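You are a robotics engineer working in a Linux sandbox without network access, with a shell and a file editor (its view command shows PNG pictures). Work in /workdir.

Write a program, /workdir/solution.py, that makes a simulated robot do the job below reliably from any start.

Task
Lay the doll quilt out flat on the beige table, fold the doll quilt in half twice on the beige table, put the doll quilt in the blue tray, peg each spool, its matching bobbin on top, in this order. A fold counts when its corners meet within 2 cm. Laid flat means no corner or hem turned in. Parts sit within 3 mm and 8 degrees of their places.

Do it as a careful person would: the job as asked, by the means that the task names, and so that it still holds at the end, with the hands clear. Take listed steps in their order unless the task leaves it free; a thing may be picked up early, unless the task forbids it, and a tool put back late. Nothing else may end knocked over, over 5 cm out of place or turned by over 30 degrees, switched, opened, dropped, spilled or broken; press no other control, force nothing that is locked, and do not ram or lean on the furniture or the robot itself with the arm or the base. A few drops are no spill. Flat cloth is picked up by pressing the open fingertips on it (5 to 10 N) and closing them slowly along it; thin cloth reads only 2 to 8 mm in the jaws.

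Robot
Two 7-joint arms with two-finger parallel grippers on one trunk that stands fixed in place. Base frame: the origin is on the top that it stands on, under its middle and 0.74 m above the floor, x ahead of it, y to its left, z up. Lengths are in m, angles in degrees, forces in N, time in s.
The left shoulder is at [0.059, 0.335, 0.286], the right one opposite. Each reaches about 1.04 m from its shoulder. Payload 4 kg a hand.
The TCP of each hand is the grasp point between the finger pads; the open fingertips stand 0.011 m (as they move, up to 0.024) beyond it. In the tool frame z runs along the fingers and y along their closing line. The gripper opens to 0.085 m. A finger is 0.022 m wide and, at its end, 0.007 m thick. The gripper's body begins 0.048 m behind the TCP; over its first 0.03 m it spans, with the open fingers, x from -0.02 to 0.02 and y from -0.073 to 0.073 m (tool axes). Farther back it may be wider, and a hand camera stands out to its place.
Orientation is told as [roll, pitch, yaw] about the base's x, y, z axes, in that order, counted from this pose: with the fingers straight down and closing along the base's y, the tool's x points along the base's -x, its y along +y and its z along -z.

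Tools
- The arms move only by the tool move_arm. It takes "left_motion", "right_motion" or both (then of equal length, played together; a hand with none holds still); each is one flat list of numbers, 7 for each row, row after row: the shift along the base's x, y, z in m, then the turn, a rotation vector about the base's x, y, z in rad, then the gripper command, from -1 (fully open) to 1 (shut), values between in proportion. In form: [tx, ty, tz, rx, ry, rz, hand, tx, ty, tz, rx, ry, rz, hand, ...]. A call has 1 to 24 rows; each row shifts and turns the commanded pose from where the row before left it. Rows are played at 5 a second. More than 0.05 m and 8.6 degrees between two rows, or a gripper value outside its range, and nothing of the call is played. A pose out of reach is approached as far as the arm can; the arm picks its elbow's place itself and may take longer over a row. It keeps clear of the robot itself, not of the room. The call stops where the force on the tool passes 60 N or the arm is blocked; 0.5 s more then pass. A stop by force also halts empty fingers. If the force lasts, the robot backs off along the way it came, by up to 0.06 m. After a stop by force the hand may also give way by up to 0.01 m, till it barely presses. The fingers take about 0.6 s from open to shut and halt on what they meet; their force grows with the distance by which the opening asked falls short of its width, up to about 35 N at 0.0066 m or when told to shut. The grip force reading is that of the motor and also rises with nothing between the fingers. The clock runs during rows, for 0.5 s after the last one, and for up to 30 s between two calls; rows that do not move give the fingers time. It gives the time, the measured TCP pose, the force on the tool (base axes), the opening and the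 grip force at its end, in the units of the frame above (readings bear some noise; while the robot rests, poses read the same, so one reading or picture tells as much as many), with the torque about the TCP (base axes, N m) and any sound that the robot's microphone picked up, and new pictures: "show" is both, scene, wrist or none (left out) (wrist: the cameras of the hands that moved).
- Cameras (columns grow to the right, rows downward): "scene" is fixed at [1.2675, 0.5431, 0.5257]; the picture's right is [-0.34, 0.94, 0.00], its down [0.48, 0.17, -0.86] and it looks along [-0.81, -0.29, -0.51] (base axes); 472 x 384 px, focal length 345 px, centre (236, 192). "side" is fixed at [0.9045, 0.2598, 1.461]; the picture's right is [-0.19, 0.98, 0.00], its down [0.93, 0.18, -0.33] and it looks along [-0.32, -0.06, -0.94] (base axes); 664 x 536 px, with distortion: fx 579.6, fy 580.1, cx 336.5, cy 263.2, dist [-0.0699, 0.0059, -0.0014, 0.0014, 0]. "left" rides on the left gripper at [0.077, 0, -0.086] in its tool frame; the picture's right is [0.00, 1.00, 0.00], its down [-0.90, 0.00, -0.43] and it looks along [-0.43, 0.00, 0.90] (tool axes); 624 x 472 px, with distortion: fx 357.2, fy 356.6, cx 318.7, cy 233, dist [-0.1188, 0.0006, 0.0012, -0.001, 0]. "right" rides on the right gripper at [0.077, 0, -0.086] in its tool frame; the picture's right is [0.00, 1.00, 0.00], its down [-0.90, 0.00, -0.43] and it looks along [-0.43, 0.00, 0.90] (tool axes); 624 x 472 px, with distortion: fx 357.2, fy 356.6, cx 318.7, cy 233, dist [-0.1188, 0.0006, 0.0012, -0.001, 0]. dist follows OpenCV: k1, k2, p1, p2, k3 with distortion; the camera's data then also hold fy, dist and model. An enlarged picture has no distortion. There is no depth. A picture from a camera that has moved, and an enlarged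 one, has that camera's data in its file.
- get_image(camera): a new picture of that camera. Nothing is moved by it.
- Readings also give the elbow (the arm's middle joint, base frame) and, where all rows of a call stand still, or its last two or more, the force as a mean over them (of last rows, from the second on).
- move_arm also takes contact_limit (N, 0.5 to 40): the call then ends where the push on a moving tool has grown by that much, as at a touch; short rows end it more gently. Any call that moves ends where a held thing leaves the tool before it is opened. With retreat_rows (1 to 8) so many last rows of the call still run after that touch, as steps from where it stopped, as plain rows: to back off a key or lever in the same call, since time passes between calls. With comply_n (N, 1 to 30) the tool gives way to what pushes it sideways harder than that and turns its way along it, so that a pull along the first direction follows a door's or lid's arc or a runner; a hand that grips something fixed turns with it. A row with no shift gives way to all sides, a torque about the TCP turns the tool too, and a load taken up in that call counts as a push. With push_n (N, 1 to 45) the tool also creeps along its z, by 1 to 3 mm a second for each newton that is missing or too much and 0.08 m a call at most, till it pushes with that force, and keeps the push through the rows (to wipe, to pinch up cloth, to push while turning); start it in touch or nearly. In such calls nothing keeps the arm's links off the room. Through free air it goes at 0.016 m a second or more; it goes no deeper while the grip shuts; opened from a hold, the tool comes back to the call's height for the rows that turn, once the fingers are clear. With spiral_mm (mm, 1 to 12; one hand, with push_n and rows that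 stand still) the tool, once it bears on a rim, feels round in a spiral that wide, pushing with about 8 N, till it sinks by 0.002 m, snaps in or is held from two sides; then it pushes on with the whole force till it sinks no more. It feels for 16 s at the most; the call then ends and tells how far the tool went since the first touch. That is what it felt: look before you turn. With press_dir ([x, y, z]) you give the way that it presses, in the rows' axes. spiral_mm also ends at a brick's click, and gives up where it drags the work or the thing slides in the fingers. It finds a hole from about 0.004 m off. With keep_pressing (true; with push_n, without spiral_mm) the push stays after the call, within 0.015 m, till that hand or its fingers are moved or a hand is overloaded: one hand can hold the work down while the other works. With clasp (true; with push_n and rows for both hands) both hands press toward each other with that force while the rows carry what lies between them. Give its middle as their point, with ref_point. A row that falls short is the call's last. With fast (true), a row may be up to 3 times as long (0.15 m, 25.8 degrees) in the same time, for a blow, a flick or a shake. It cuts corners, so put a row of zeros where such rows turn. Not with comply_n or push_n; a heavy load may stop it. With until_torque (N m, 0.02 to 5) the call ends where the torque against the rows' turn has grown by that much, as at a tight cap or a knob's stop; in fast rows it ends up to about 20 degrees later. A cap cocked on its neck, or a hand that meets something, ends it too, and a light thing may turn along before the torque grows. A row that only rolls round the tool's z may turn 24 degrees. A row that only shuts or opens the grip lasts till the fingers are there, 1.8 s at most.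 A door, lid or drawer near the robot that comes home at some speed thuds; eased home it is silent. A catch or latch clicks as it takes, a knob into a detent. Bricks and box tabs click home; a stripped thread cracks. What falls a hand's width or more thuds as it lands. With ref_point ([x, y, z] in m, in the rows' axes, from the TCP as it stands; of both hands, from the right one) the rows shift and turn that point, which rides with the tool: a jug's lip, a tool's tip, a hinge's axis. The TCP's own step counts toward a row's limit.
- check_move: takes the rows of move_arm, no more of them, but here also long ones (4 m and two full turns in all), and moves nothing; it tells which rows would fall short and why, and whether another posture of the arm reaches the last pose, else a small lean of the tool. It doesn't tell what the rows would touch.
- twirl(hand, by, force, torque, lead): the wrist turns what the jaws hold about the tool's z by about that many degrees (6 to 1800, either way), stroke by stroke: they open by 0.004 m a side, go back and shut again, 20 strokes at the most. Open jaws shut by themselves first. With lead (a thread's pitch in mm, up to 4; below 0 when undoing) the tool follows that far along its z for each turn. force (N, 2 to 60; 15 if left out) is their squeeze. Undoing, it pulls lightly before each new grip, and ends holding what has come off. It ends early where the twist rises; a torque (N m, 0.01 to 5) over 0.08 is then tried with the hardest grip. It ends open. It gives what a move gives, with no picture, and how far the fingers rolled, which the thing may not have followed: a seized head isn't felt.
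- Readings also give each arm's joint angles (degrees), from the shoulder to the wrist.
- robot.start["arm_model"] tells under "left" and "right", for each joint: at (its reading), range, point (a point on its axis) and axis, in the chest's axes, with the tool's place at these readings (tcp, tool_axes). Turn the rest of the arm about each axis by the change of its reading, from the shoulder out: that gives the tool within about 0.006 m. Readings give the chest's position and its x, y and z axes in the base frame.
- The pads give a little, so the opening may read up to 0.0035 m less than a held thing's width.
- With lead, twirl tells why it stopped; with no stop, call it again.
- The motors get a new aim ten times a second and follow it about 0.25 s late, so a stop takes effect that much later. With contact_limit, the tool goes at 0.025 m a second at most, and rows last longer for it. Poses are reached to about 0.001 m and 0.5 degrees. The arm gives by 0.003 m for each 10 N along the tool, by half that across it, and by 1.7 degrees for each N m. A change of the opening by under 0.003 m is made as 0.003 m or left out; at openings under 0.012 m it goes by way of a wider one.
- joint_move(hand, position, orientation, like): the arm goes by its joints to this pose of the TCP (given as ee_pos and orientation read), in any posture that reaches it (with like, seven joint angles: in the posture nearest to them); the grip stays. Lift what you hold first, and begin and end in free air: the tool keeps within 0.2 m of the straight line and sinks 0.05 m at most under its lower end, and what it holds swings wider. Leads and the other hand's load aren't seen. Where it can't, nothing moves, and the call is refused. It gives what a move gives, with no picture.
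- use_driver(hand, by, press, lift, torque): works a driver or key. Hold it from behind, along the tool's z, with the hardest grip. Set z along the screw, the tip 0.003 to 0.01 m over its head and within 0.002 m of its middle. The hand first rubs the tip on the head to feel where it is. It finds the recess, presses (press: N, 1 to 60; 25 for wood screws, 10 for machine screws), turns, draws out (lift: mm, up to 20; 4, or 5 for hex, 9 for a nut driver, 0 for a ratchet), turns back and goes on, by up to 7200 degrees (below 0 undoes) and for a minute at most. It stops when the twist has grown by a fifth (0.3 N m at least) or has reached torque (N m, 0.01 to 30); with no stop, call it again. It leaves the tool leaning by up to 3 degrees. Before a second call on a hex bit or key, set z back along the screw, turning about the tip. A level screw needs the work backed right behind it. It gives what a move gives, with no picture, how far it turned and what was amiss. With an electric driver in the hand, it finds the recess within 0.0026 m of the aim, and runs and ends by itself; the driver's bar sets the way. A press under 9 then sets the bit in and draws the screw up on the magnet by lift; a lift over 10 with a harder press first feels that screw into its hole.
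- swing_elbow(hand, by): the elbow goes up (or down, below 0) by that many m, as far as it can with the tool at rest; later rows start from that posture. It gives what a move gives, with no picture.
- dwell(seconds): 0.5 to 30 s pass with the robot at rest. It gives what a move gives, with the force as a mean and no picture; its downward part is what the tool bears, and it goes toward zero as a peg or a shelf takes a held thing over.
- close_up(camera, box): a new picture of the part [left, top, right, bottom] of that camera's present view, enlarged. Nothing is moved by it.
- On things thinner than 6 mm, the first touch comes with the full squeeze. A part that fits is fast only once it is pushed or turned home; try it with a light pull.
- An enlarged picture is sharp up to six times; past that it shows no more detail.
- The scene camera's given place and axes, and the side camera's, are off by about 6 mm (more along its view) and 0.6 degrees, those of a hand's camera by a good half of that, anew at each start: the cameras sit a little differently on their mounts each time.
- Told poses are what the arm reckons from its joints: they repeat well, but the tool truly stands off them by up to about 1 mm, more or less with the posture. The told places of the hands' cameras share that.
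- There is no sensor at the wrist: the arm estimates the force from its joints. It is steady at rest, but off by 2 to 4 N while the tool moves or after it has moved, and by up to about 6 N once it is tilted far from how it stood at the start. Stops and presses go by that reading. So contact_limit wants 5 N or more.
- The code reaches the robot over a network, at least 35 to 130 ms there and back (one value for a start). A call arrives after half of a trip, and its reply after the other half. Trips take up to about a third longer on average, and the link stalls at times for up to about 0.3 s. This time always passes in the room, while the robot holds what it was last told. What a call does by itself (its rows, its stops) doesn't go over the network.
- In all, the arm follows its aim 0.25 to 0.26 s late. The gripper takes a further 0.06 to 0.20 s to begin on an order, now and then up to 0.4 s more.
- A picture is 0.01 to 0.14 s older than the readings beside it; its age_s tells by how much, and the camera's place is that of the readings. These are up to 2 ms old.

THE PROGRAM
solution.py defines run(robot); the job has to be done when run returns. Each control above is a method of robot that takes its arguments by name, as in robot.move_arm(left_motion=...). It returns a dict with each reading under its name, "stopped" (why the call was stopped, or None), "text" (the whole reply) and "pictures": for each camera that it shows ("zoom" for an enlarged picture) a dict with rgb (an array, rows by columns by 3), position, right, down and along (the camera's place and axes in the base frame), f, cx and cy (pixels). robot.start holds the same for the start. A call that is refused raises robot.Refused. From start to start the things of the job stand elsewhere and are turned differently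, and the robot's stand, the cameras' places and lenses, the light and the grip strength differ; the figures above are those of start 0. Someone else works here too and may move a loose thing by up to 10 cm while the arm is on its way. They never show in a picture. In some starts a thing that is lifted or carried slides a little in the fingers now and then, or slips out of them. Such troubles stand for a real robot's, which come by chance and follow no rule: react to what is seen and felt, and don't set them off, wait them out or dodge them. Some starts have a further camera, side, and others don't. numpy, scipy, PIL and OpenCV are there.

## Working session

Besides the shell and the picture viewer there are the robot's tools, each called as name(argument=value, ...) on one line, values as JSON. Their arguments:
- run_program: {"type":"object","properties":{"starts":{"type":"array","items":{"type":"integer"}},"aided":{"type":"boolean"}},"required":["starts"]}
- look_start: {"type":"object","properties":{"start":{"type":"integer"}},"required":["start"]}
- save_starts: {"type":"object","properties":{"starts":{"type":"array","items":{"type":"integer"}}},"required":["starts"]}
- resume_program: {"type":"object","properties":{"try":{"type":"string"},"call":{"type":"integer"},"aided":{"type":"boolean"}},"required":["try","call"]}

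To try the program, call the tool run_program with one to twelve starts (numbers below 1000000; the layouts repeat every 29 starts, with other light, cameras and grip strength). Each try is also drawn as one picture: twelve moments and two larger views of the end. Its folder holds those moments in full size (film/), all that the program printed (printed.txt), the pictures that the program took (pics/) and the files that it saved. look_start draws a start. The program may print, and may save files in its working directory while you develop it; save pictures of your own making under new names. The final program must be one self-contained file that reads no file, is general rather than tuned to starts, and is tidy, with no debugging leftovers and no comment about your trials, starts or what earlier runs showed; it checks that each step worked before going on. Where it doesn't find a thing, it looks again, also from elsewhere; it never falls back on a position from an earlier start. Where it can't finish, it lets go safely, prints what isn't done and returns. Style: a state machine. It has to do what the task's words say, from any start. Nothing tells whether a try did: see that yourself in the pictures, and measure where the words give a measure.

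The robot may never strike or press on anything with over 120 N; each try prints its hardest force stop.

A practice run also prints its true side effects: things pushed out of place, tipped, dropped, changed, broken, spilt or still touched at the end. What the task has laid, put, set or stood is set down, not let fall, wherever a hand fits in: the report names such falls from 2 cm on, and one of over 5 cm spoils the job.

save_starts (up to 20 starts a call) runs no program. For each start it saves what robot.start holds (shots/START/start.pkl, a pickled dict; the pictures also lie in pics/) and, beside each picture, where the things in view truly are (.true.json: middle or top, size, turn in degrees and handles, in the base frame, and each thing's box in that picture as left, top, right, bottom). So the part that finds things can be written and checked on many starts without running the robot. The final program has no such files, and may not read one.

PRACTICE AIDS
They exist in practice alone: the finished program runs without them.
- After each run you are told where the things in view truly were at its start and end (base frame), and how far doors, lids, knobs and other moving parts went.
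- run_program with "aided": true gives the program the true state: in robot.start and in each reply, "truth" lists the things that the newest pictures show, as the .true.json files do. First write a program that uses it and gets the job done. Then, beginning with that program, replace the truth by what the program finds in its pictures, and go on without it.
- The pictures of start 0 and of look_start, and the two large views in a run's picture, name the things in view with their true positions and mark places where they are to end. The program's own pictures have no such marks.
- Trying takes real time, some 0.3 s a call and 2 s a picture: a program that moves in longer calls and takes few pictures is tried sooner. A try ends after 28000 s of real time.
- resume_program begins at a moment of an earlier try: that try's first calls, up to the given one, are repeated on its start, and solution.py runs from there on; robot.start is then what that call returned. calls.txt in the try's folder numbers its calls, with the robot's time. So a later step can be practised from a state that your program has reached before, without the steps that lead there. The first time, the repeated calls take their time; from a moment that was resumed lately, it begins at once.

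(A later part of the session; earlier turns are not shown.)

```bash
cd /workdir; cat src/a_core.py; cat src/h_job.py
```

```text
"""Lay out the doll quilt, fold it twice, put it in the tray, then peg the spools and bobbins.

Lengths are in metres and angles in degrees, in the robot's base frame. A hand's pose is its
TCP, a yaw, and a tilt: the level vector along which the fingers lean off straight down. The
hand's camera sits on the side opposite to the yaw's direction.
"""
from contextlib import suppress
from dataclasses import dataclass
from enum import Enum
from itertools import product, takewhile

import cv2
import numpy as np
from scipy import ndimage
from scipy.spatial import cKDTree
from scipy.spatial.transform import Rotation

HANDS = ("left", "right")
SHOULDER = {"left": np.array([0.06, 0.33, 0.286]), "right": np.array([0.06, -0.33, 0.286])}
PARKING = {"left": np.array([0.46, 0.53, 0.25]), "right": np.array([0.46, -0.36, 0.25])}
ROOM_BEHIND = {"left": 0.025, "right": 0.1}
UPPER_ARM, FOREARM, WRIST_TO_TCP = 0.421, 0.314, 0.309
FULL_GAP = 0.085
ARM_GIVE = 0.0003
CAMERA_IN_TOOL = np.array([0.077, 0.0, -0.086])
CAMERA_PITCH = 25.5
FINGER_OUTLINE = np.array([[0.0081, 0.050, 0.011], [0.0081, 0.043, 0.011],
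                           [-0.0115, 0.043, 0.011], [-0.0115, 0.043, -0.015]])

# The table that carries the robot: U runs along it, V across it away from its front edge.
TABLE_YAW = 45.0
U = np.array([np.cos(np.radians(TABLE_YAW)), np.sin(np.radians(TABLE_YAW))])
V = np.array([-U[1], U[0]])
TABLE_U, TABLE_V = (-0.53, 0.89), (-0.464, 0.336)
WALL_ROOM = 0.13
TABLE_RGB = np.array([198.0, 180.0, 143.0])


class Mishap(Exception):
    """A step went wrong; the hands let go and the step is tried afresh."""


# ---------------------------------------------------------------------------- geometry

def norm(v):
    return float(np.linalg.norm(v))


def unit(v):
    return np.asarray(v, float) / max(norm(v), 1e-9)


def heading(v):
    return float(np.degrees(np.arctan2(v[1], v[0])))


def along(angle):
    return np.array([np.cos(np.radians(angle)), np.sin(np.radians(angle))])


def across(v):
    return np.array([-v[1], v[0]])


def wrap(angle):
    return (angle + 180.0) % 360.0 - 180.0


def at(xy, z):
    return np.array([xy[0], xy[1], z], float)


def on_table(points, margin=0.0):
    u, v = points[..., :2] @ U, points[..., :2] @ V
    return ((u > TABLE_U[0] + margin) & (u < TABLE_U[1] - margin)
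            & (v > TABLE_V[0] + margin) & (v < TABLE_V[1] - margin))


@dataclass
class Rect:
    centre: np.ndarray
    angle: float
    size: tuple

    @property
    def axes(self):
        return np.array([along(self.angle), along(self.angle + 90)])

    def distance(self, points):
        """Distance of points from the outline, below zero inside."""
        over = abs((points[..., :2] - self.centre) @ self.axes.T) - np.array(self.size) / 2
        return np.linalg.norm(np.maximum(over, 0), axis=-1) + np.minimum(over.max(-1), 0)

    def grid(self, step):
        a, b = (np.linspace(-s / 2, s / 2, int(s / step) + 2) for s in self.size)
        return self.centre + np.stack(np.meshgrid(a, b), -1).reshape(-1, 2) @ self.axes

    def rim(self, step):
        points = self.grid(step)
        return points[self.distance(points) > -step / 4]


# ---------------------------------------------------------------------------- arms

def tool_axes(yaw, tilt=(0.0, 0.0)):
    lean = Rotation.from_rotvec(np.radians([tilt[1], -tilt[0], 0.0]))
    return (lean * Rotation.from_euler("z", yaw, degrees=True)).as_matrix() @ np.diag([-1.0, 1.0, -1.0])


def leaning(yaw, lean):
    """The tilt that turns the hand about its closing line, bringing the camera over the tips."""
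    return -lean * along(yaw)


def easy_yaw(hand, xy):
    """The yaw that leaves the last joint in the middle of its range."""
    return heading(np.asarray(xy)[:2] - SHOULDER[hand][:2]) + 180.0


def in_reach(hand, p, yaw, tilt):
    """Whether the arm takes this pose with its elbow up, room left in its joints, and clear of the wall."""
    fingers = tool_axes(yaw, tilt)[:, 2]
    wrist = p - WRIST_TO_TCP * fingers - SHOULDER[hand]
    far, out = norm(wrist), norm(wrist[:2])
    if not 0.27 < far < 0.712 or out < 0.2 or abs(wrap(yaw - easy_yaw(hand, p))) > 163:
        return False
    if max(p[:2] @ V, (SHOULDER[hand] + wrist)[:2] @ V) > TABLE_V[1] - WALL_ROOM:
        return False
    slope = np.arctan2(wrist[2], out) - np.arccos((far**2 + FOREARM**2 - UPPER_ARM**2) / (2 * far * FOREARM))
    forearm = at(unit(wrist[:2]) * np.cos(slope), np.sin(slope))
    elbow_out = out - FOREARM * np.cos(slope)
    return bool(forearm @ fingers > np.cos(np.radians(106)) and elbow_out > -ROOM_BEHIND[hand])


def reaching_tilt(hand, p):
    """The least lean, away from the shoulder or toward it, that brings p within reach."""
    yaw = easy_yaw(hand, p)
    for lean in sorted(range(-30, 60), key=abs):
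        if in_reach(hand, p, yaw, leaning(yaw, lean)):
            return leaning(yaw, lean)
    return leaning(yaw, 45.0)


def tip_reach(gap):
    """How far the fingertips stand beyond the TCP."""
    return float(np.interp(gap, [0.0, 0.04, 0.06, 0.08, FULL_GAP], [0.0245, 0.024, 0.0205, 0.014, 0.011]))


def hand_boxes(gap):
    """The hand as boxes (middle, half size) in the tool frame; the fingers come first."""
    tip, half = tip_reach(gap), gap / 2
    boxes = []
    for side in (-1, 1):
        boxes += [((0, side * (half + 0.004), tip - 0.007), (0.011, 0.004, 0.007)),
                  ((0, side * (half + 0.008), tip - 0.026), (0.011, 0.008, 0.012)),
                  ((0, side * (half + 0.012), tip - 0.050), (0.018, 0.020, 0.012))]
    boxes += [((0, 0, -0.066), (0.02, 0.052 + half / 2, 0.018)),
              ((0, 0, -0.19), (0.045, 0.05, 0.11)),
              ((0.072, 0, -0.105), (0.028, 0.045, 0.022))]
    return np.array(boxes, float)


def clearance(p, axes, gap, points):
    """The least distance between the hand in this pose and any of the points."""
    if not len(points):
        return 1.0
    boxes = hand_boxes(gap)
    over = abs(((points - p) @ axes)[:, None] - boxes[:, 0]) - boxes[:, 1]
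    return float((np.linalg.norm(np.maximum(over, 0), axis=-1) + np.minimum(over.max(-1), 0)).min())


def grip_command(gap):
    return float(np.clip(1 - 2 * gap / FULL_GAP, -1, 1))


class Arms:
    """Moves the two hands through way points and keeps their latest readings."""

    def __init__(self, robot):
        self.robot = robot
        self.read = robot.start
        self.grip = {h: grip_command(self.gap(h)) for h in HANDS}

    def pos(self, hand):
        return np.array(self.read[hand + "_ee_pos"], float)

    def axes(self, hand):
        turn = Rotation.from_euler("xyz", self.read[hand + "_orientation"], degrees=True)
        return turn.as_matrix() @ tool_axes(0.0)

    def gap(self, hand):
        return self.read[hand + "_finger_gap"]

    def joints(self, hand):
        return self.read[hand + "_joint angles"]

    def pose(self, hand):
        """[x, y, z, yaw, tilt x, tilt y], the yaw counted as the last joint is wound."""
        p, axes = self.pos(hand), self.axes(hand)
        tilt = unit(axes[:2, 2]) * np.degrees(np.arccos(np.clip(-axes[2, 2], -1, 1)))
        yaw = heading((tool_axes(0.0) @ tool_axes(0.0, tilt).T @ axes)[:, 1]) - 90
        wound = easy_yaw(hand, p) + self.joints(hand)[6] * (-1 if hand == "left" else 1)
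        return np.array([*p, wound + wrap(yaw - wound), *tilt])

    def play(self, rows, may_stop=False, **options):
        """Plays rows for one hand or both; tells whether they were cut short."""
        for first in range(0, len(next(iter(rows.values()))), 24):
            part = {h: np.array(r[first:first + 24], float) for h, r in rows.items()}
            self.read = self.robot.move_arm(**{h + "_motion": r.ravel().tolist() for h, r in part.items()}, **options)
            self.grip.update({h: r[-1, 6] for h, r in part.items()})
            if self.read["stopped"]:
                if may_stop or "contact_limit" in options:
                    return True
                raise Mishap(self.read["stopped"])
        return False

    def move(self, ways, step=0.045, **options):
        """Takes hands through way points: dicts with any of p, yaw, tilt and gap.

        What a way point leaves out stays as it is; the tilt "reach" is the least that serves.
        """
        now = {h: self.pose(h) for h in ways}
        axes = {h: self.axes(h) for h in ways}
        grip = dict(self.grip)
        rows = {h: [] for h in ways}
        for leg in zip(*ways.values()):
            change, count = {}, 1
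            for hand, way in zip(ways, leg):
                p = np.array(way.get("p", now[hand][:3]), float)
                middle = easy_yaw(hand, p)
                yaw = middle + wrap(way["yaw"] - middle) if "yaw" in way else now[hand][3]
                tilt = way.get("tilt", now[hand][4:])
                tilt = reaching_tilt(hand, p) if isinstance(tilt, str) else tilt
                change[hand] = np.array([*p, yaw, *tilt]) - now[hand]
                if "gap" in way:
                    grip[hand] = grip_command(way["gap"])
                count = max(count, int(np.ceil(norm(change[hand][:3]) / step - 1e-6)),
                            int(np.ceil(norm(change[hand][3:]) / 7.7)))
            for hand in ways:
                for _ in range(count):
                    now[hand] = now[hand] + change[hand] / count
                    turned = tool_axes(now[hand][3], now[hand][4:])
                    turn = Rotation.from_matrix(turned @ axes[hand].T).as_rotvec()
                    rows[hand].append([*change[hand][:3] / count, *turn, grip[hand]])
                    axes[hand] = turned
        stopped = self.play(rows, **options)
        for hand in ways:
            if not stopped and not options.get("may_stop") and norm(self.pos(hand) - now[hand][:3]) > 0.02:
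                log('   SHORT', hand, self.pos(hand), now[hand].round(3), self.joints(hand), self.read['text'][:400])  #DBG
                raise Mishap("the %s hand falls short" % hand)
        return stopped

    def go(self, hand, *ways, **options):
        return self.move({hand: ways}, **options)

    def travel(self, hand, p, yaw, tilt, height=0.15, **way):
        """Goes to a pose by rising first, swinging round the shoulder no lower than height, then sinking."""
        start, ways = self.pose(hand), []
        if norm(start[:2] - p[:2]) > 0.02 and start[2] < height - 0.01:
            start[2] = height
            ways.append(dict(p=start[:3]))
        middle = easy_yaw(hand, p)
        end = np.array([*p[:2], max(p[2], height), middle + wrap(yaw - middle), *tilt])
        radii = [norm(q[:2] - SHOULDER[hand][:2]) for q in (start, end)]
        for t in np.linspace(0, 1, 2 + int(abs(middle - easy_yaw(hand, start)) / 20))[1:]:
            q = start + t * (end - start)
            q[:2] = SHOULDER[hand][:2] + unit(q[:2] - SHOULDER[hand][:2]) * np.interp(t, [0, 1], radii)
            ways.append(dict(p=q[:3], yaw=q[3], tilt=q[4:], **way))
        if p[2] < height:
            ways.append(dict(p=p))
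        self.go(hand, *ways)

    def park(self, hand):
        """Takes a hand out of the other one's way and out of its pictures."""
        p = PARKING[hand]
        if norm(self.pos(hand) - p) > 0.08:
            self.travel(hand, p, TABLE_YAW + 180, (0.0, 0.0), gap=FULL_GAP)
        self.straighten(hand)

    def straighten(self, hand):
        """Brings the elbow back up over the line from shoulder to hand where it has strayed. For free air only."""
        joints, p = self.joints(hand), self.pos(hand)
        if abs(joints[2]) > 40:
            swing = heading(p - SHOULDER[hand]) * (-1 if hand == "left" else 1)
            with suppress(self.robot.Refused):
                self.read = self.robot.joint_move(hand=hand, position=p.tolist(), orientation=self.read[hand + "_orientation"],
                                                  like=[swing, 20, 0, joints[3], 0, 60, joints[6]])
            log('straighten', hand, joints, self.joints(hand), (self.pos(hand) - p).round(4))  #DBG

    def set_gap(self, hands, gap):
        self.move({h: [dict(gap=gap)] * 3 for h in hands})


# ---------------------------------------------------------------------------- the job

class State(Enum):
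    SURVEY = "find everything on the table"
    CLEAR = "clear the work area"
    FLATTEN = "lay the quilt out flat"
    FOLD_ONCE = "fold the quilt in half"
    FOLD_TWICE = "fold the quilt in half again"
    STOW = "put the quilt in the tray"
    CHECK_TRAY = "see that the quilt lies folded in the tray"
    PEG = "peg the spools and bobbins"
    CHECK_PEGS = "see that the spools and bobbins sit on their pegs"
    DONE = "nothing"


TRIES = {State.SURVEY: 12, State.CLEAR: 30, State.FLATTEN: 45, State.FOLD_ONCE: 14, State.FOLD_TWICE: 14,
         State.STOW: 14, State.CHECK_TRAY: 10, State.PEG: 30, State.CHECK_PEGS: 40}
PART_KEYS = [(colour, kind) for colour in ("orange", "teal") for kind in ("spool", "bobbin")]
SURVEY_SPOTS = [u * U + v * V for u, v in ((0.67, -0.27), (0.48, -0.22), (0.16, -0.2), (0.66, 0.08), (0.76, -0.36), (0.34, -0.1))]


class Job:
    """The state machine. Each state looks first, does one step and names the next state."""

    def __init__(self, robot):
        self.robot = robot
        self.arms = Arms(robot)
        self.eyes = Eyes(self.arms)
        self.scene = Scene()
        self.cloth = QuiltHandler(self.arms, self.eyes, self.scene)
        self.parts = PartHandler(self.arms, self.eyes, self.scene)
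        self.moves = []

    def run(self, state=State.SURVEY):
        tries = dict(TRIES)
        while state is not State.DONE and tries[state] > 0:
            tries[state] -= 1
            enter(state)  #DBG
            try:
                state = getattr(self, state.name.lower())()
            except (Mishap, self.robot.Refused) as mishap:
                print("%s: %s" % (state.value, mishap))
                log('MISHAP', mishap)  #DBG
                self.recover()
        self.withdraw()
        if state is not State.DONE:
            states = list(State)
            print("Not done: " + "; ".join(s.value for s in states[states.index(state):-1]))

    def recover(self):
        """Puts down whatever the hands hold, so that the step can begin afresh."""
        for _ in range(3):
            try:
                if self.parts.hold:
                    self.parts.check_grip()
                    self.parts.set_down(self.parts.free_spot(self.arms.pos(PartHandler.HAND)))
                self.cloth.put_down()
                return
            except (Mishap, self.robot.Refused):
                continue
        self.parts.hold = None

    def withdraw(self):
        for hand in HANDS:
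            with suppress(Mishap, self.robot.Refused):
                self.arms.park(hand)

    def missing_parts(self):
        return [key for key in PART_KEYS if key not in self.scene.parts and key not in self.scene.pegged]

    def search(self, spots, enough):
        """Looks down on spot after spot, noting what shows, till there is enough."""
        scene = self.scene
        self.arms.park("right")
        for spot in spots:
            if enough():
                return
            view = self.eyes.look_down("left", spot, 0.44, TABLE_YAW + 180 if spot @ U > 0.4 else None)
            scene.note_furniture(view)
            quilt = find_quilt([view], spot, scene)
            if quilt is not None and (scene.quilt is None or not len(quilt.hidden)):
                scene.quilt = quilt
            for part in find_parts(view, spot, 0.3):
                key = part.colour, part.kind
                doubtful = not part.upright and (key in scene.parts or quilt is not None and quilt.covers(part.top))
                if part.colour and key not in scene.pegged and not doubtful and not (key in scene.parts and scene.parts[key].upright):
                    scene.parts[key] = part
                    log('part', part, true_top(key))  #DBG

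    def survey(self):
        scene = self.scene
        self.search(SURVEY_SPOTS, lambda: scene.tray and scene.stand and scene.quilt and not self.missing_parts())
        return State.CLEAR if scene.tray and scene.stand else State.SURVEY

    def in_the_way(self):
        """The parts that the quilt could sweep away or come to lie on."""
        area, quilt = self.cloth.area, self.scene.quilt
        swept = Rect(area.centre, area.angle, (QUILT_SIDE, 2 * QUILT_SIDE))
        keys = []
        for key, part in self.scene.parts.items():
            margin = 0.05 if part.kind == "spool" else 0.033
            beside = quilt is not None and np.linalg.norm(quilt.outline - part.top[:2], axis=1).min() < margin
            if beside or swept.distance(part.top) < margin:
                keys.append(key)
        return swept, keys

    def clear(self):
        self.cloth.area = self.scene.work_area()
        log('area', self.cloth.area.centre @ U, self.cloth.area.centre @ V, self.cloth.area.angle)  #DBG
        self.search(SURVEY_SPOTS, lambda: not self.missing_parts())
        swept, keys = self.in_the_way()
        if not keys:
            return State.FLATTEN
        spot = self.parts.free_spot(self.scene.parts[keys[0]].top, swept)
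        self.parts.pick(keys[0], spot)
        self.parts.set_down(spot)
        return State.CLEAR

    def flatten(self):
        quilt = self.cloth.look()
        if quilt.flat and self.cloth.first_fold_pinches(quilt):
            return State.FOLD_ONCE
        self.cloth.area = self.scene.work_area()
        for name, move in self.flattening_moves(quilt):
            self.moves.append(name)
            if move():
                break
        return State.FLATTEN

    def since(self, *names):
        """The flattening moves tried since the last one of these names."""
        return list(takewhile(lambda name: name not in names, reversed(self.moves)))

    def flattening_moves(self, quilt):
        """The moves that could help, the gentlest first; those that were just tried in vain are left out."""
        cloth = self.cloth
        lying = self.since("spread", "turn over", "drape")
        lifts = self.since("drape").count("spread")
        hems = [edge for edge in quilt.edges if edge.hem > 0.6]
        if quilt.share > 0.92 and "smooth" in lying and quilt.corner_gaps.max() > CORNER_GAP:
            if lying.count("wipe") < 1 + (len(lying) > 2):
                yield "wipe", lambda: cloth.wipe_out(quilt)
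            if quilt.corner_gaps.max() < 0.025 and quilt.is_hem.mean() > 0.93:
                yield "turn over", lambda: cloth.spread(quilt, hems, turn_over=True)
        if self.moves[-1:] != ["turn over"] and lying.count("smooth") < np.searchsorted([0.74, 0.88, 0.92], quilt.share):
            yield "smooth", lambda: cloth.smooth(quilt)
        if lifts < (8 if quilt.share > 0.6 else 4):
            yield "spread", lambda: cloth.spread(quilt, quilt.edges if lifts < 2 else hems)
        yield "drape", lambda: cloth.drape(quilt, skip=self.moves.count("drape") // 2 % 3)

    def seen_quilt(self):
        """The quilt as it lies now, looked at again unless it was left alone since the last look."""
        return self.scene.quilt if self.cloth.untouched else self.cloth.look()

    def fold_once(self):
        self.moves = []
        quilt = self.seen_quilt()
        if not (quilt.flat and self.cloth.first_fold_pinches(quilt)):
            return State.FLATTEN
        self.cloth.fold_once(quilt)
        return State.FOLD_TWICE

    def fold_twice(self):
        quilt = self.cloth.look()
        return State.STOW if quilt.folded(1) and self.cloth.fold_twice(quilt) else State.FLATTEN

    def stow(self):
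        quilt = self.cloth.look()
        if not quilt.folded(2):
            return State.FLATTEN
        self.scene.note_furniture(self.eyes.look_down("right", self.scene.tray.centre + 0.07 * U, 0.42, TABLE_YAW + 180))
        return State.CHECK_TRAY if self.cloth.stow(quilt) else State.FLATTEN

    def check_tray(self):
        self.arms.park("right")
        view = self.eyes.look_down("left", self.scene.tray.centre + 0.04 * V, 0.4)
        self.scene.note_furniture(view)
        self.scene.quilt = find_quilt([view], self.scene.tray.centre, self.scene)
        show(self.scene.quilt)  #DBG
        return State.PEG

    def peg(self):
        scene, parts = self.scene, self.parts
        key = next(key for key in PART_KEYS if key not in scene.pegged)
        self.search(SURVEY_SPOTS, lambda: key in scene.parts)
        if key not in scene.parts:
            raise Mishap("the %s %s doesn't show" % key)
        if not scene.parts[key].upright:
            parts.stand_up(key, parts.free_spot(self.cloth.area.centre))
            return State.PEG
        index = PART_KEYS.index(key) // 2
        parts.pick(key, peg_places(scene.stand)[index])
        if parts.hold.part.upright and parts.peg(index):
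            scene.pegged[key] = index
        else:
            parts.set_down(parts.free_spot(self.cloth.area.centre + 0.1 * U))
        return State.CHECK_PEGS

    def check_pegs(self):
        """Looks at the pile that was last added to, and at both once they are complete."""
        pegged = self.scene.pegged
        keys = [key for key in pegged if key[1] == "bobbin"] if len(pegged) == len(PART_KEYS) else list(pegged)[-1:]
        for key in keys:
            if not self.parts.seated(key, pegged[key]):
                print("the %s %s doesn't sit on its peg" % key)
                del pegged[key]
        return State.DONE if len(pegged) == len(PART_KEYS) else State.PEG


def run(robot):
    Job(robot).run()
```

```bash
cd /workdir; cat src/d_quilt.py; cat dev/dbg.py; cat dev/x4.py; cat dev/x5.py; cat dev/x6.py; cat dev/r_all.py; cat dev/build.sh
```

```text
# ---------------------------------------------------------------------------- the quilt's shape

QUILT_SIDE, QUILT_TOP = 0.335, 0.003
OUTLINE_STEP = 0.002
CORNER_GAP = 0.011


@dataclass
class Edge:
    """A nearly straight stretch of the outline, running counterclockwise, and the share of it that is hem."""
    points: np.ndarray
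    hem: float

    @property
    def length(self):
        return norm(self.points[-1] - self.points[0])

    @property
    def inward(self):
        return across(unit(self.points[-1] - self.points[0]))

    @property
    def depths(self):
        """How far inside the straight line between its ends each of its points lies."""
        return (self.points - self.points[0]) @ self.inward

    def spots(self, first, last):
        """Its points so far from its first end and so far from its last."""
        walked = (self.points - self.points[0]) @ -across(self.inward)
        return [self.points[abs(walked - distance).argmin()] for distance in (first, self.length - last)]


class Quilt:
    """The quilt as seen from above: its outline, which parts of that are hem, and its long edges."""

    def __init__(self, plan, mask, binding):
        self.plan, self.mask, self.binding = plan, mask, binding
        self.area = mask.sum() * plan.step**2
        self.share = self.area / QUILT_SIDE**2
        self.centre = plan.points[mask][:, :2].mean(0)
        contours, _ = cv2.findContours(mask.astype(np.uint8), cv2.RETR_EXTERNAL, cv2.CHAIN_APPROX_NONE)
        rim = ndimage.gaussian_filter1d(plan.xy(max(contours, key=len)[::-1, 0]), 1.5, axis=0, mode="wrap")
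        walked = np.r_[0, np.cumsum(np.linalg.norm(np.diff(rim, axis=0), axis=1))]
        self.outline = np.stack([np.interp(np.arange(0, walked[-1], OUTLINE_STEP), walked, c) for c in rim.T], 1)
        ahead, behind = (self.direction(*span) for span in ((0, 8), (-8, 0)))
        self.turn = np.degrees(np.angle(ahead / behind))
        inward = self.direction(-3, 3) * 1j
        self.inward = np.c_[inward.real, inward.imag]
        self.hidden = self.outline[~self.probe(plan.seen, -0.007)]
        bound = np.sum([self.probe(binding, depth) for depth in np.arange(0.001, 0.0075, 0.001)], 0) > 1
        self.is_hem = ndimage.median_filter(bound & self.probe(plan.seen, -0.007), 7, mode="wrap")
        self.edges = self.straight_edges()

    def direction(self, start, end):
        """The outline's direction between two offsets from each of its points, as complex numbers."""
        chord = (np.roll(self.outline, -end, 0) - np.roll(self.outline, -start, 0)) @ [1, 1j] + 1e-9
        return chord / abs(chord)

    def probe(self, mask, depth):
        return sample(mask.astype(np.float32), self.plan.pixel(self.outline + depth * self.inward)) > 0.5

    def inward_at(self, index):
        """The direction from a point of the outline toward the bulk of the cloth near it."""
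        near = self.plan.points[self.mask][:, :2] - self.outline[index]
        return unit(near[np.linalg.norm(near, axis=1) < 0.045].mean(0))

    def covers(self, xy):
        return sample(self.mask.astype(np.float32), self.plan.pixel(xy)) > 0.5

    def middle_along(self, xy, direction):
        """How far along a direction the middle of the cloth lies from xy."""
        steps = np.arange(-0.12, 0.12, 0.001)
        covered = steps[self.covers(xy + steps[:, None] * direction)]
        return float(covered.mean()) if len(covered) else 0.0

    def straight_edges(self):
        """The long edges that run between the bends of its convex hull."""
        count = len(self.outline)
        hull = cv2.approxPolyDP(cv2.convexHull(self.outline.astype(np.float32)), 0.006, True)[:, 0]
        bends = np.sort(cKDTree(self.outline).query(hull)[1])
        runs = [np.arange(first, first + (last - first) % count + 1) % count
                for step in (1, 2, 3) for first, last in zip(bends, np.roll(bends, -step))]
        edges = [Edge(self.outline[run], self.is_hem[run].mean()) for run in runs]
        return [edge for edge in edges if edge.length > 0.22 and edge.depths.min() > -0.018]

    @property
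    def box(self):
        """The least rectangle round it, its first axis the one nearer to the table's length."""
        middle, size, angle = cv2.minAreaRect(self.outline.astype(np.float32) * 1000)
        turns = int(np.round((TABLE_YAW - angle) / 90))
        return Rect(np.array(middle) / 1000, angle + 90 * turns, tuple(np.roll(size, turns) / 1000))

    @property
    def corners(self):
        """Where its sides, drawn on straight, meet near each corner of its box; counterclockwise."""
        box, corners = self.box, []
        for signs in np.array([[1, 1], [-1, 1], [-1, -1], [1, -1]]):
            inset = np.array(box.size) / 2 - signs * ((self.outline - box.centre) @ box.axes.T)
            sides = [inset[(inset[:, k] < 0.03) & (abs(inset[:, 1 - k] - 0.06) < 0.022), k] for k in (0, 1)]
            inset = [np.median(side) if len(side) else 0.03 for side in sides]
            corners.append(box.centre + signs * (np.array(box.size) / 2 - inset) @ box.axes)
        return np.array(corners)

    @property
    def corner_gaps(self):
        """By how much the cloth falls short of each corner."""
        return np.where(self.covers(self.corners), 0.0, cKDTree(self.outline).query(self.corners)[0])

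    @property
    def spread_out(self):
        """Whether all four hems lie out at their full length."""
        sides = np.linalg.norm(self.corners - np.roll(self.corners, 1, 0), axis=1)
        return bool(sides.min() > QUILT_SIDE - 0.013 and self.is_hem.mean() > 0.93 and self.share > 0.945)

    @property
    def flat(self):
        return self.spread_out and self.corner_gaps.max() < CORNER_GAP

    def folded(self, times):
        """Whether it is a full rectangle of the size that so many even folds leave."""
        long, short = sorted(self.box.size, reverse=True)
        half = QUILT_SIDE / 2
        longest, shortest = (QUILT_SIDE + 0.014, half + 0.009) if times == 1 else (half + PAR.get('tol', 0.018), half + 0.009)
        return bool(longest - 0.03 < long < longest and half - 0.014 < short < shortest and self.area > 0.88 * long * short)

    def drift(self, view, xy):
        """How far the cloth round xy lies from where this plan has it, by a closer view.

        None if the view doesn't show the same cloth there.
        """
        close = view.plan(xy, 0.05, QUILT_TOP, 0.001)
        before = sample(self.plan.rgb, self.plan.pixel(View.grid(xy, 0.064, QUILT_TOP, 0.001)))
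        before, now = (cv2.GaussianBlur(chroma(rgb), (0, 0), 1.5) for rgb in (before, close.rgb))
        seen = morph(close.seen, cv2.MORPH_ERODE, 3)
        misfit = cv2.matchTemplate(before, now, cv2.TM_SQDIFF, mask=seen.astype(np.uint8)) / max(seen.sum(), 1)
        misfit = cv2.resize(misfit, None, fx=5, fy=5, interpolation=cv2.INTER_CUBIC)
        least, _, pixel, _ = cv2.minMaxLoc(misfit)
        drift = ((misfit.shape[0] - 1) / 2 - np.array(pixel)) * 0.0002
        log('drift', drift.round(4), round(least / now[seen].var(0).sum(), 2))  #DBG
        return drift if least < 0.45 * now[seen].var(0).sum() and abs(drift).max() < 0.013 else None

    def still_at(self, view, xy):
        """Whether a closer view has cloth and bare table round xy about where this plan has."""
        close = view.plan(xy, 0.05, QUILT_TOP, 0.002)
        return (cloth_like(close.rgb) == self.covers(close.points))[close.seen].mean() > 0.6


def cloth_like(rgb):
    return np.linalg.norm(chroma(rgb) - chroma(TABLE_RGB), axis=-1) > 0.03


def find_quilt(views, near, scene):
    """The quilt in a plan pieced together from these views, or None."""
    points = View.grid(near, 0.4, QUILT_TOP, 0.001)
    plan = Plan(points, np.zeros(points.shape, np.float32), np.zeros(points.shape[:2], bool), 0.001)
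    other = np.zeros_like(plan.seen)
    for view in views:
        new = view.sees(points) & ~plan.seen
        plan.rgb[new] = view.colours(points[new])
        plan.seen |= new
        other[new] = scene.shows_things(view, points[new], plan.rgb[new])
    rgb = cv2.GaussianBlur(plan.rgb, (0, 0), 1.0)
    h, s, _ = hsv(rgb)
    usable = morph(plan.seen, cv2.MORPH_ERODE, 2) & on_table(points, 0.004) & ~other
    binding = (abs(wrap(h + 13)) < 9.5) & (s > 0.38) & usable
    cloth = ndimage.binary_fill_holes(morph(cloth_like(rgb) & usable, cv2.MORPH_CLOSE, 2))
    labels, count = ndimage.label(morph(cloth, cv2.MORPH_OPEN, 2))
    votes = np.bincount(labels[binding], minlength=count + 2)[1:]
    if votes.max() < 150:
        return None
    return Quilt(plan, morph(labels == 1 + votes.argmax(), cv2.MORPH_ERODE, 2), binding)


import pickle, time, traceback
PAR = {}
_LOG = open('log.txt', 'w'); _S = dict(n=0, truth=None, t=0, t0=time.time(), hard=0, calls=0)
def log(*a): print('%6.1f' % _S['t'], *a, file=_LOG, flush=True)
def keep(view, hand):
    _S['n'] += 1; name = 'v%03d_%s' % (_S['n'], hand)
    pic = dict(view.picture); ok, png = cv2.imencode('.png', pic.pop('rgb')[..., ::-1]); open(name + '.png', 'wb').write(png.tobytes())
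    pickle.dump((pic, view.tcp, view.tool, view.gap, view.mount, view.cast, _S['truth']), open(name + '.pkl', 'wb'))
    log('   pic', name)
def T(name):
    return (_S.get('all') or {}).get(name)
def true_top(key):
    t = T(key[0] + (' quilting spool' if key[1] == 'spool' else ' bobbin'))
    return t and (t['centre'][:2], t['foot_top_z'], t['tilt'])
def true_rect(name):
    t = T(name); return t and (t['centre'][:2], t['yaw'])
def true_over(self, part):
    if not _S.get('all'): return None
    s = T('peg stand'); t = true_top((part.colour, part.kind))
    pegs = peg_places(Rect(np.array(s['centre'][:2]), s['yaw'], STAND_SIZE))
    return min((np.round((np.array(t[0]) - p) * 1000, 1) for p in pegs), key=norm), t[1:]
def qtruth():
    q = T('doll quilt')
    if not q: return ''
    C = np.array(q['own_corners']); D = np.linalg.norm(C[:, None] - C[None], axis=-1)
    uv = [(int(round(c[:2] @ U * 1000)), int(round(c[:2] @ V * 1000)), int(round(c[2] * 1000))) for c in C]
    pairs = min(max(D[0, 1], D[2, 3]), max(D[0, 3], D[1, 2]))
    return 'Q %s open %.2f top %.3f pair %.0f all %.0f' % (uv, q['lies_open'], q['top_z'], pairs * 1000, D.max() * 1000)
def mark(tag, arms):
    if _S.get('state') in (State.FOLD_ONCE, State.FOLD_TWICE, State.STOW) and T('doll quilt'): rel(tag)
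    log('  ', tag, 'gaps', [arms.gap(h) for h in HANDS], 'Fz', [arms.read[h + '_ft_force'][2] for h in HANDS], qtruth())
def enter(state):
    a = _S['job'].arms; _S['state'] = state
    log('== %s  real %.0f calls %d' % (state.name, time.time() - _S['t0'], _S['calls']), 'j3', [a.joints(h)[2] for h in HANDS], 'elbow v %.3f' % (np.array(a.read['left_elbow'][:2]) @ V))
    job = _S['job']; q = job.scene.quilt
    pickle.dump((state.name, job.eyes.mounts, job.eyes.cast, {k: (vars(v) if hasattr(v, '__dict__') else v) for k, v in vars(job.scene).items() if k in ('tray', 'stand', 'board')},
                 {k: vars(v) for k, v in job.scene.parts.items()}, job.scene.pegged, job.cloth.area and vars(job.cloth.area), job.arms.grip), open('state_%03d.pkl' % _S['calls'], 'wb'))
    if PAR.get('stop') and PAR['stop'](state): raise StopIteration
def show(q):
    if q is None: return log('quilt None')
    log('quilt area %.3f flat %s box %s %.1f' % (q.area / QUILT_SIDE**2, q.flat, np.round(q.box.size, 4), q.box.angle),
        'hem %.2f' % q.is_hem.mean(), qtruth())
    P = q.plan; im = np.ascontiguousarray(P.rgb[..., ::-1].clip(0, 255).astype(np.uint8))
    px = lambda p: tuple(np.round(P.pixel(p)).astype(int).tolist())
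    for p in q.outline: cv2.circle(im, px(p), 0, (0, 0, 0), -1)
    for p in q.outline[q.is_hem]: cv2.circle(im, px(p), 1, (0, 255, 0), -1)
    for e in q.edges: cv2.line(im, px(e.points[0]), px(e.points[-1]), (255, 0, 0), 1)
    for c in (T('doll quilt') or {}).get('own_corners', []): cv2.drawMarker(im, px(np.array(c)), (0, 0, 255), 0, 9, 2)
    c = np.array(px(q.centre)).clip(260, im.shape[0] - 260)
    cv2.imwrite('q%03d.jpg' % _S['n'], im[c[1] - 260:c[1] + 260, c[0] - 260:c[0] + 260][::-1])
class Spy:
    def __init__(s, robot):
        s._r = robot; s.start = robot.start; s.Refused = robot.Refused; s.seen(robot.start)
    def seen(s, r):
        _S['t'] = r.get('time_s', _S['t'])
        if r.get('truth'):
            _S['truth'] = r['truth']; _S.setdefault('all', {}).update({t['name']: t for t in r['truth']})
    def __getattr__(s, name):
        def call(**k):
            r = getattr(s._r, name)(**k); s.seen(r); _S['calls'] += 1
            if 'left_elbow' in r and np.array(r['left_elbow'][:2]) @ V > 0.225: log('   ELBOW v %.3f' % (np.array(r['left_elbow'][:2]) @ V), r['left_ee_pos'], r['left_joint angles'])
            if r.get('stopped') and 'as much as was asked' not in r['stopped'] or 0: log('   STOP', r['stopped'][:150])
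            return r
        return call
def start_no():
    import os, re
    m = re.search(r'start(\d+)', os.getcwd()); return int(m.group(1)) if m else -1
def go(robot, state=None, setup=None):
    job = _S['job'] = Job(Spy(robot))
    try:
        if setup: setup(job)
        job.run(*([state] if state else []))
    except StopIteration: log('STOPPED by harness')
    except Exception: log(traceback.format_exc()); print(traceback.format_exc()[-600:])
    log('END real %.0f calls %d' % (time.time() - _S['t0'], _S['calls']), qtruth())
def restore(job, path):
    import glob
    name, mounts, cast, rects, parts, pegged, area, grip = pickle.load(open(glob.glob(path)[0], 'rb'))
    job.eyes.mounts, job.eyes.cast = mounts, cast
    for k, v in rects.items(): setattr(job.scene, k, v and Rect(**v))
    job.scene.parts = {k: Part(**v) for k, v in parts.items()}; job.scene.pegged = pegged
    job.cloth.area = area and Rect(**area); job.arms.grip = grip; job.scene.seen_from = {k: 0.45 for k in rects}
    return State[name]
def corners():
    return np.array(T('doll quilt')['own_corners'])[:, :2]
def run_no():
    import os, re
    m = re.search(r'(\d+)_start', os.getcwd()); return int(m.group(1)) if m else -1
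def snap(tag, half=0.16):
    job = _S['job']; r = job.robot._r; P = _S.get('scenecam') or _S.setdefault('scenecam', r.get_image(camera='scene')['pictures']['scene'])
    c = np.array(T("doll quilt")["centre"]); c[2] = min(job.arms.pos(h)[2] for h in HANDS); c[2] = max(c[2] / 2, 0.02)
    d = c - np.array(P['position']); z = d @ P['along']; x, y = P['cx'] + P['f'] * (d @ P['right']) / z, P['cy'] + P['f'] * (d @ P['down']) / z; w = P['f'] * half / z
    im = r.close_up(camera='scene', box=[int(x - w), int(y - w * 0.8), int(x + w), int(y + w * 0.8)])['pictures']['zoom']['rgb']
    _S['snaps'] = _S.get('snaps', 0) + 1; cv2.imwrite('s%02d_%s.jpg' % (_S['snaps'], tag), im[..., ::-1])
def rel(tag):
    a = _S['job'].arms; C = np.array(T('doll quilt')['own_corners']); L, R = a.pos('left'), a.pos('right')
    s = unit((L - R)[:2]); f = -across(s); m = (L + R) / 2
    D = np.linalg.norm(C[:, None] - C[None], axis=-1).max()
    log('REL %-8s' % tag, [(int((c - m)[:2] @ f * 1000), int((c - m)[:2] @ s * 1000), int(c[2] * 1000)) for c in C], 'all %.0f' % (D * 1000), 'top %.0f' % (T('doll quilt')['top_z'] * 1000), 'gaps', a.gap('left'), a.gap('right'))

CFG = {41: dict(span2=0.095, l2=0.013), 42: dict(span2=0.095, l2=0.011, o2=0.0), 43: dict(lead=4), 44: dict(lead=5, o2=0.0), 45: dict(pre=1, w2=0.045, push2=7), 46: dict(pre=1, w2=0.045, push2=7, o2=0.0)}
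def mark(tag, arms):
    rel(tag)
    if tag == 'closed' or tag == 'carried' and arms.pos('left')[2] > 0.1: snap(tag, 0.13)
def run(robot):
    job = _S['job'] = Job(Spy(robot)); s = start_no()
    st = restore(job, '/workdir/runs/028_start%d/state_%03d.pkl' % (s, {18: 138, 11: 105}[s]))
    PAR.update(tol=0.03, stop=lambda st: st in (State.STOW, State.FLATTEN) or _S['calls'] > 3, **CFG[run_no()]); log('CFG', CFG[run_no()])
    try: job.run(st)
    except StopIteration: pass
    except Exception: log(traceback.format_exc())

def zoom(tag, hand, p, half=0.03):
    job = _S['job']; v = job.eyes.look(hand); c = v.pixels(np.array(p)); w = half / norm(p - v.origin) * v.focal[0]
    im = job.robot._r.close_up(camera=hand, box=[int(c[0] - w), int(c[1] - w * 0.75), int(c[0] + w), int(c[1] + w * 0.75)])['pictures']['zoom']['rgb']
    _S['snaps'] = _S.get('snaps', 0) + 1; cv2.imwrite('s%02d_%s.jpg' % (_S['snaps'], tag), im[..., ::-1])
def worst(q):
    box = q.box; cs = box.centre + np.array([[1, 1], [1, -1], [-1, 1], [-1, -1]]) * box.size / 2 @ box.axes
    d = cKDTree(q.outline).query(cs)[0]; log('corner gaps', d.round(4), [round(min(norm(c - t) for t in corners()), 4) for c in cs]); return cs[d.argmax()]
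def run(robot):
    job = _S['job'] = Job(Spy(robot)); arms, cloth = job.arms, job.cloth
    restore(job, '/workdir/runs/028_start23/state_072.pkl')
    try:
        q = cloth.look(); c = worst(q); out = unit(c - q.centre); hand = 'right'
        job.eyes.look_down(hand, c - 0.015 * out, 0.16); zoom('top', hand, at(c - 0.015 * out, 0.0))
        for yaw in (heading(-out), heading(-out) + 70):
            tilt = leaning(yaw, 20); arms.travel(hand, at(c - 0.02 * out + 0.0 * along(yaw), 0.04), yaw, tilt, gap=FULL_GAP); zoom('side', hand, at(c - 0.015 * out, 0.0))
        for push in (4, 10):
            yaw = easy_yaw(hand, c); yaw = heading(out) + 90 * np.round(wrap(yaw - heading(out)) / 90)
            hold = c - 0.2 * out
            arms.travel('left', at(hold + 0.05 * U, 0.05), easy_yaw('left', hold), reaching_tilt('left', at(hold, 0.03)), gap=0.04)
            arms.go('left', dict(p=at(arms.pos('left'), 0.005)), step=0.005, contact_limit=10)
            arms.travel(hand, at(c - 0.035 * out, 0.04), yaw, (0, 0), gap=0.0)
            arms.go(hand, dict(p=at(arms.pos(hand), 0.005)), step=0.005, contact_limit=5)
            arms.play({hand: [[*(0.01 * out), 0, 0, 0, 0, 1]] * 5}, push_n=push); mark('wiped', arms)
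            arms.move({h: [dict(p=at(arms.pos(h), 0.12))] for h in HANDS})
            q = cloth.look(); c = worst(q)
            job.eyes.look_down(hand, c - 0.015 * out, 0.16); zoom('top', hand, at(c - 0.015 * out, 0.0))
    except Exception: log(traceback.format_exc())

def run(robot):
    job = _S['job'] = Job(Spy(robot)); cloth = job.cloth
    restore(job, '/workdir/runs/051_start23/state_043.pkl')
    try:
        for _ in range(2):
            q = cloth.look(); cloth.wipe_out(q)
        q = cloth.look(); log(q.corner_gaps)
    except Exception: log(traceback.format_exc())

def run(robot):
    TRIES.update({State.FLATTEN: 20, State.FOLD_ONCE: 2, State.FOLD_TWICE: 2, State.STOW: 2, State.PEG: 0})
    PAR.update(tol=0.03, o2=(0.003, 0.007)[start_no() % 2])
    go(robot)
#!/bin/bash
# build.sh [harness]  -> solution.py ; "final" strips the debug lines
cd /workdir
if [ "$1" = final ]; then cat src/*.py | grep -v '#DBG' > solution.py
else cat src/*.py dev/dbg.py dev/$1.py > solution.py; fi
python3 -m py_compile solution.py && python3 -m pyflakes solution.py 2>/dev/null | head
```

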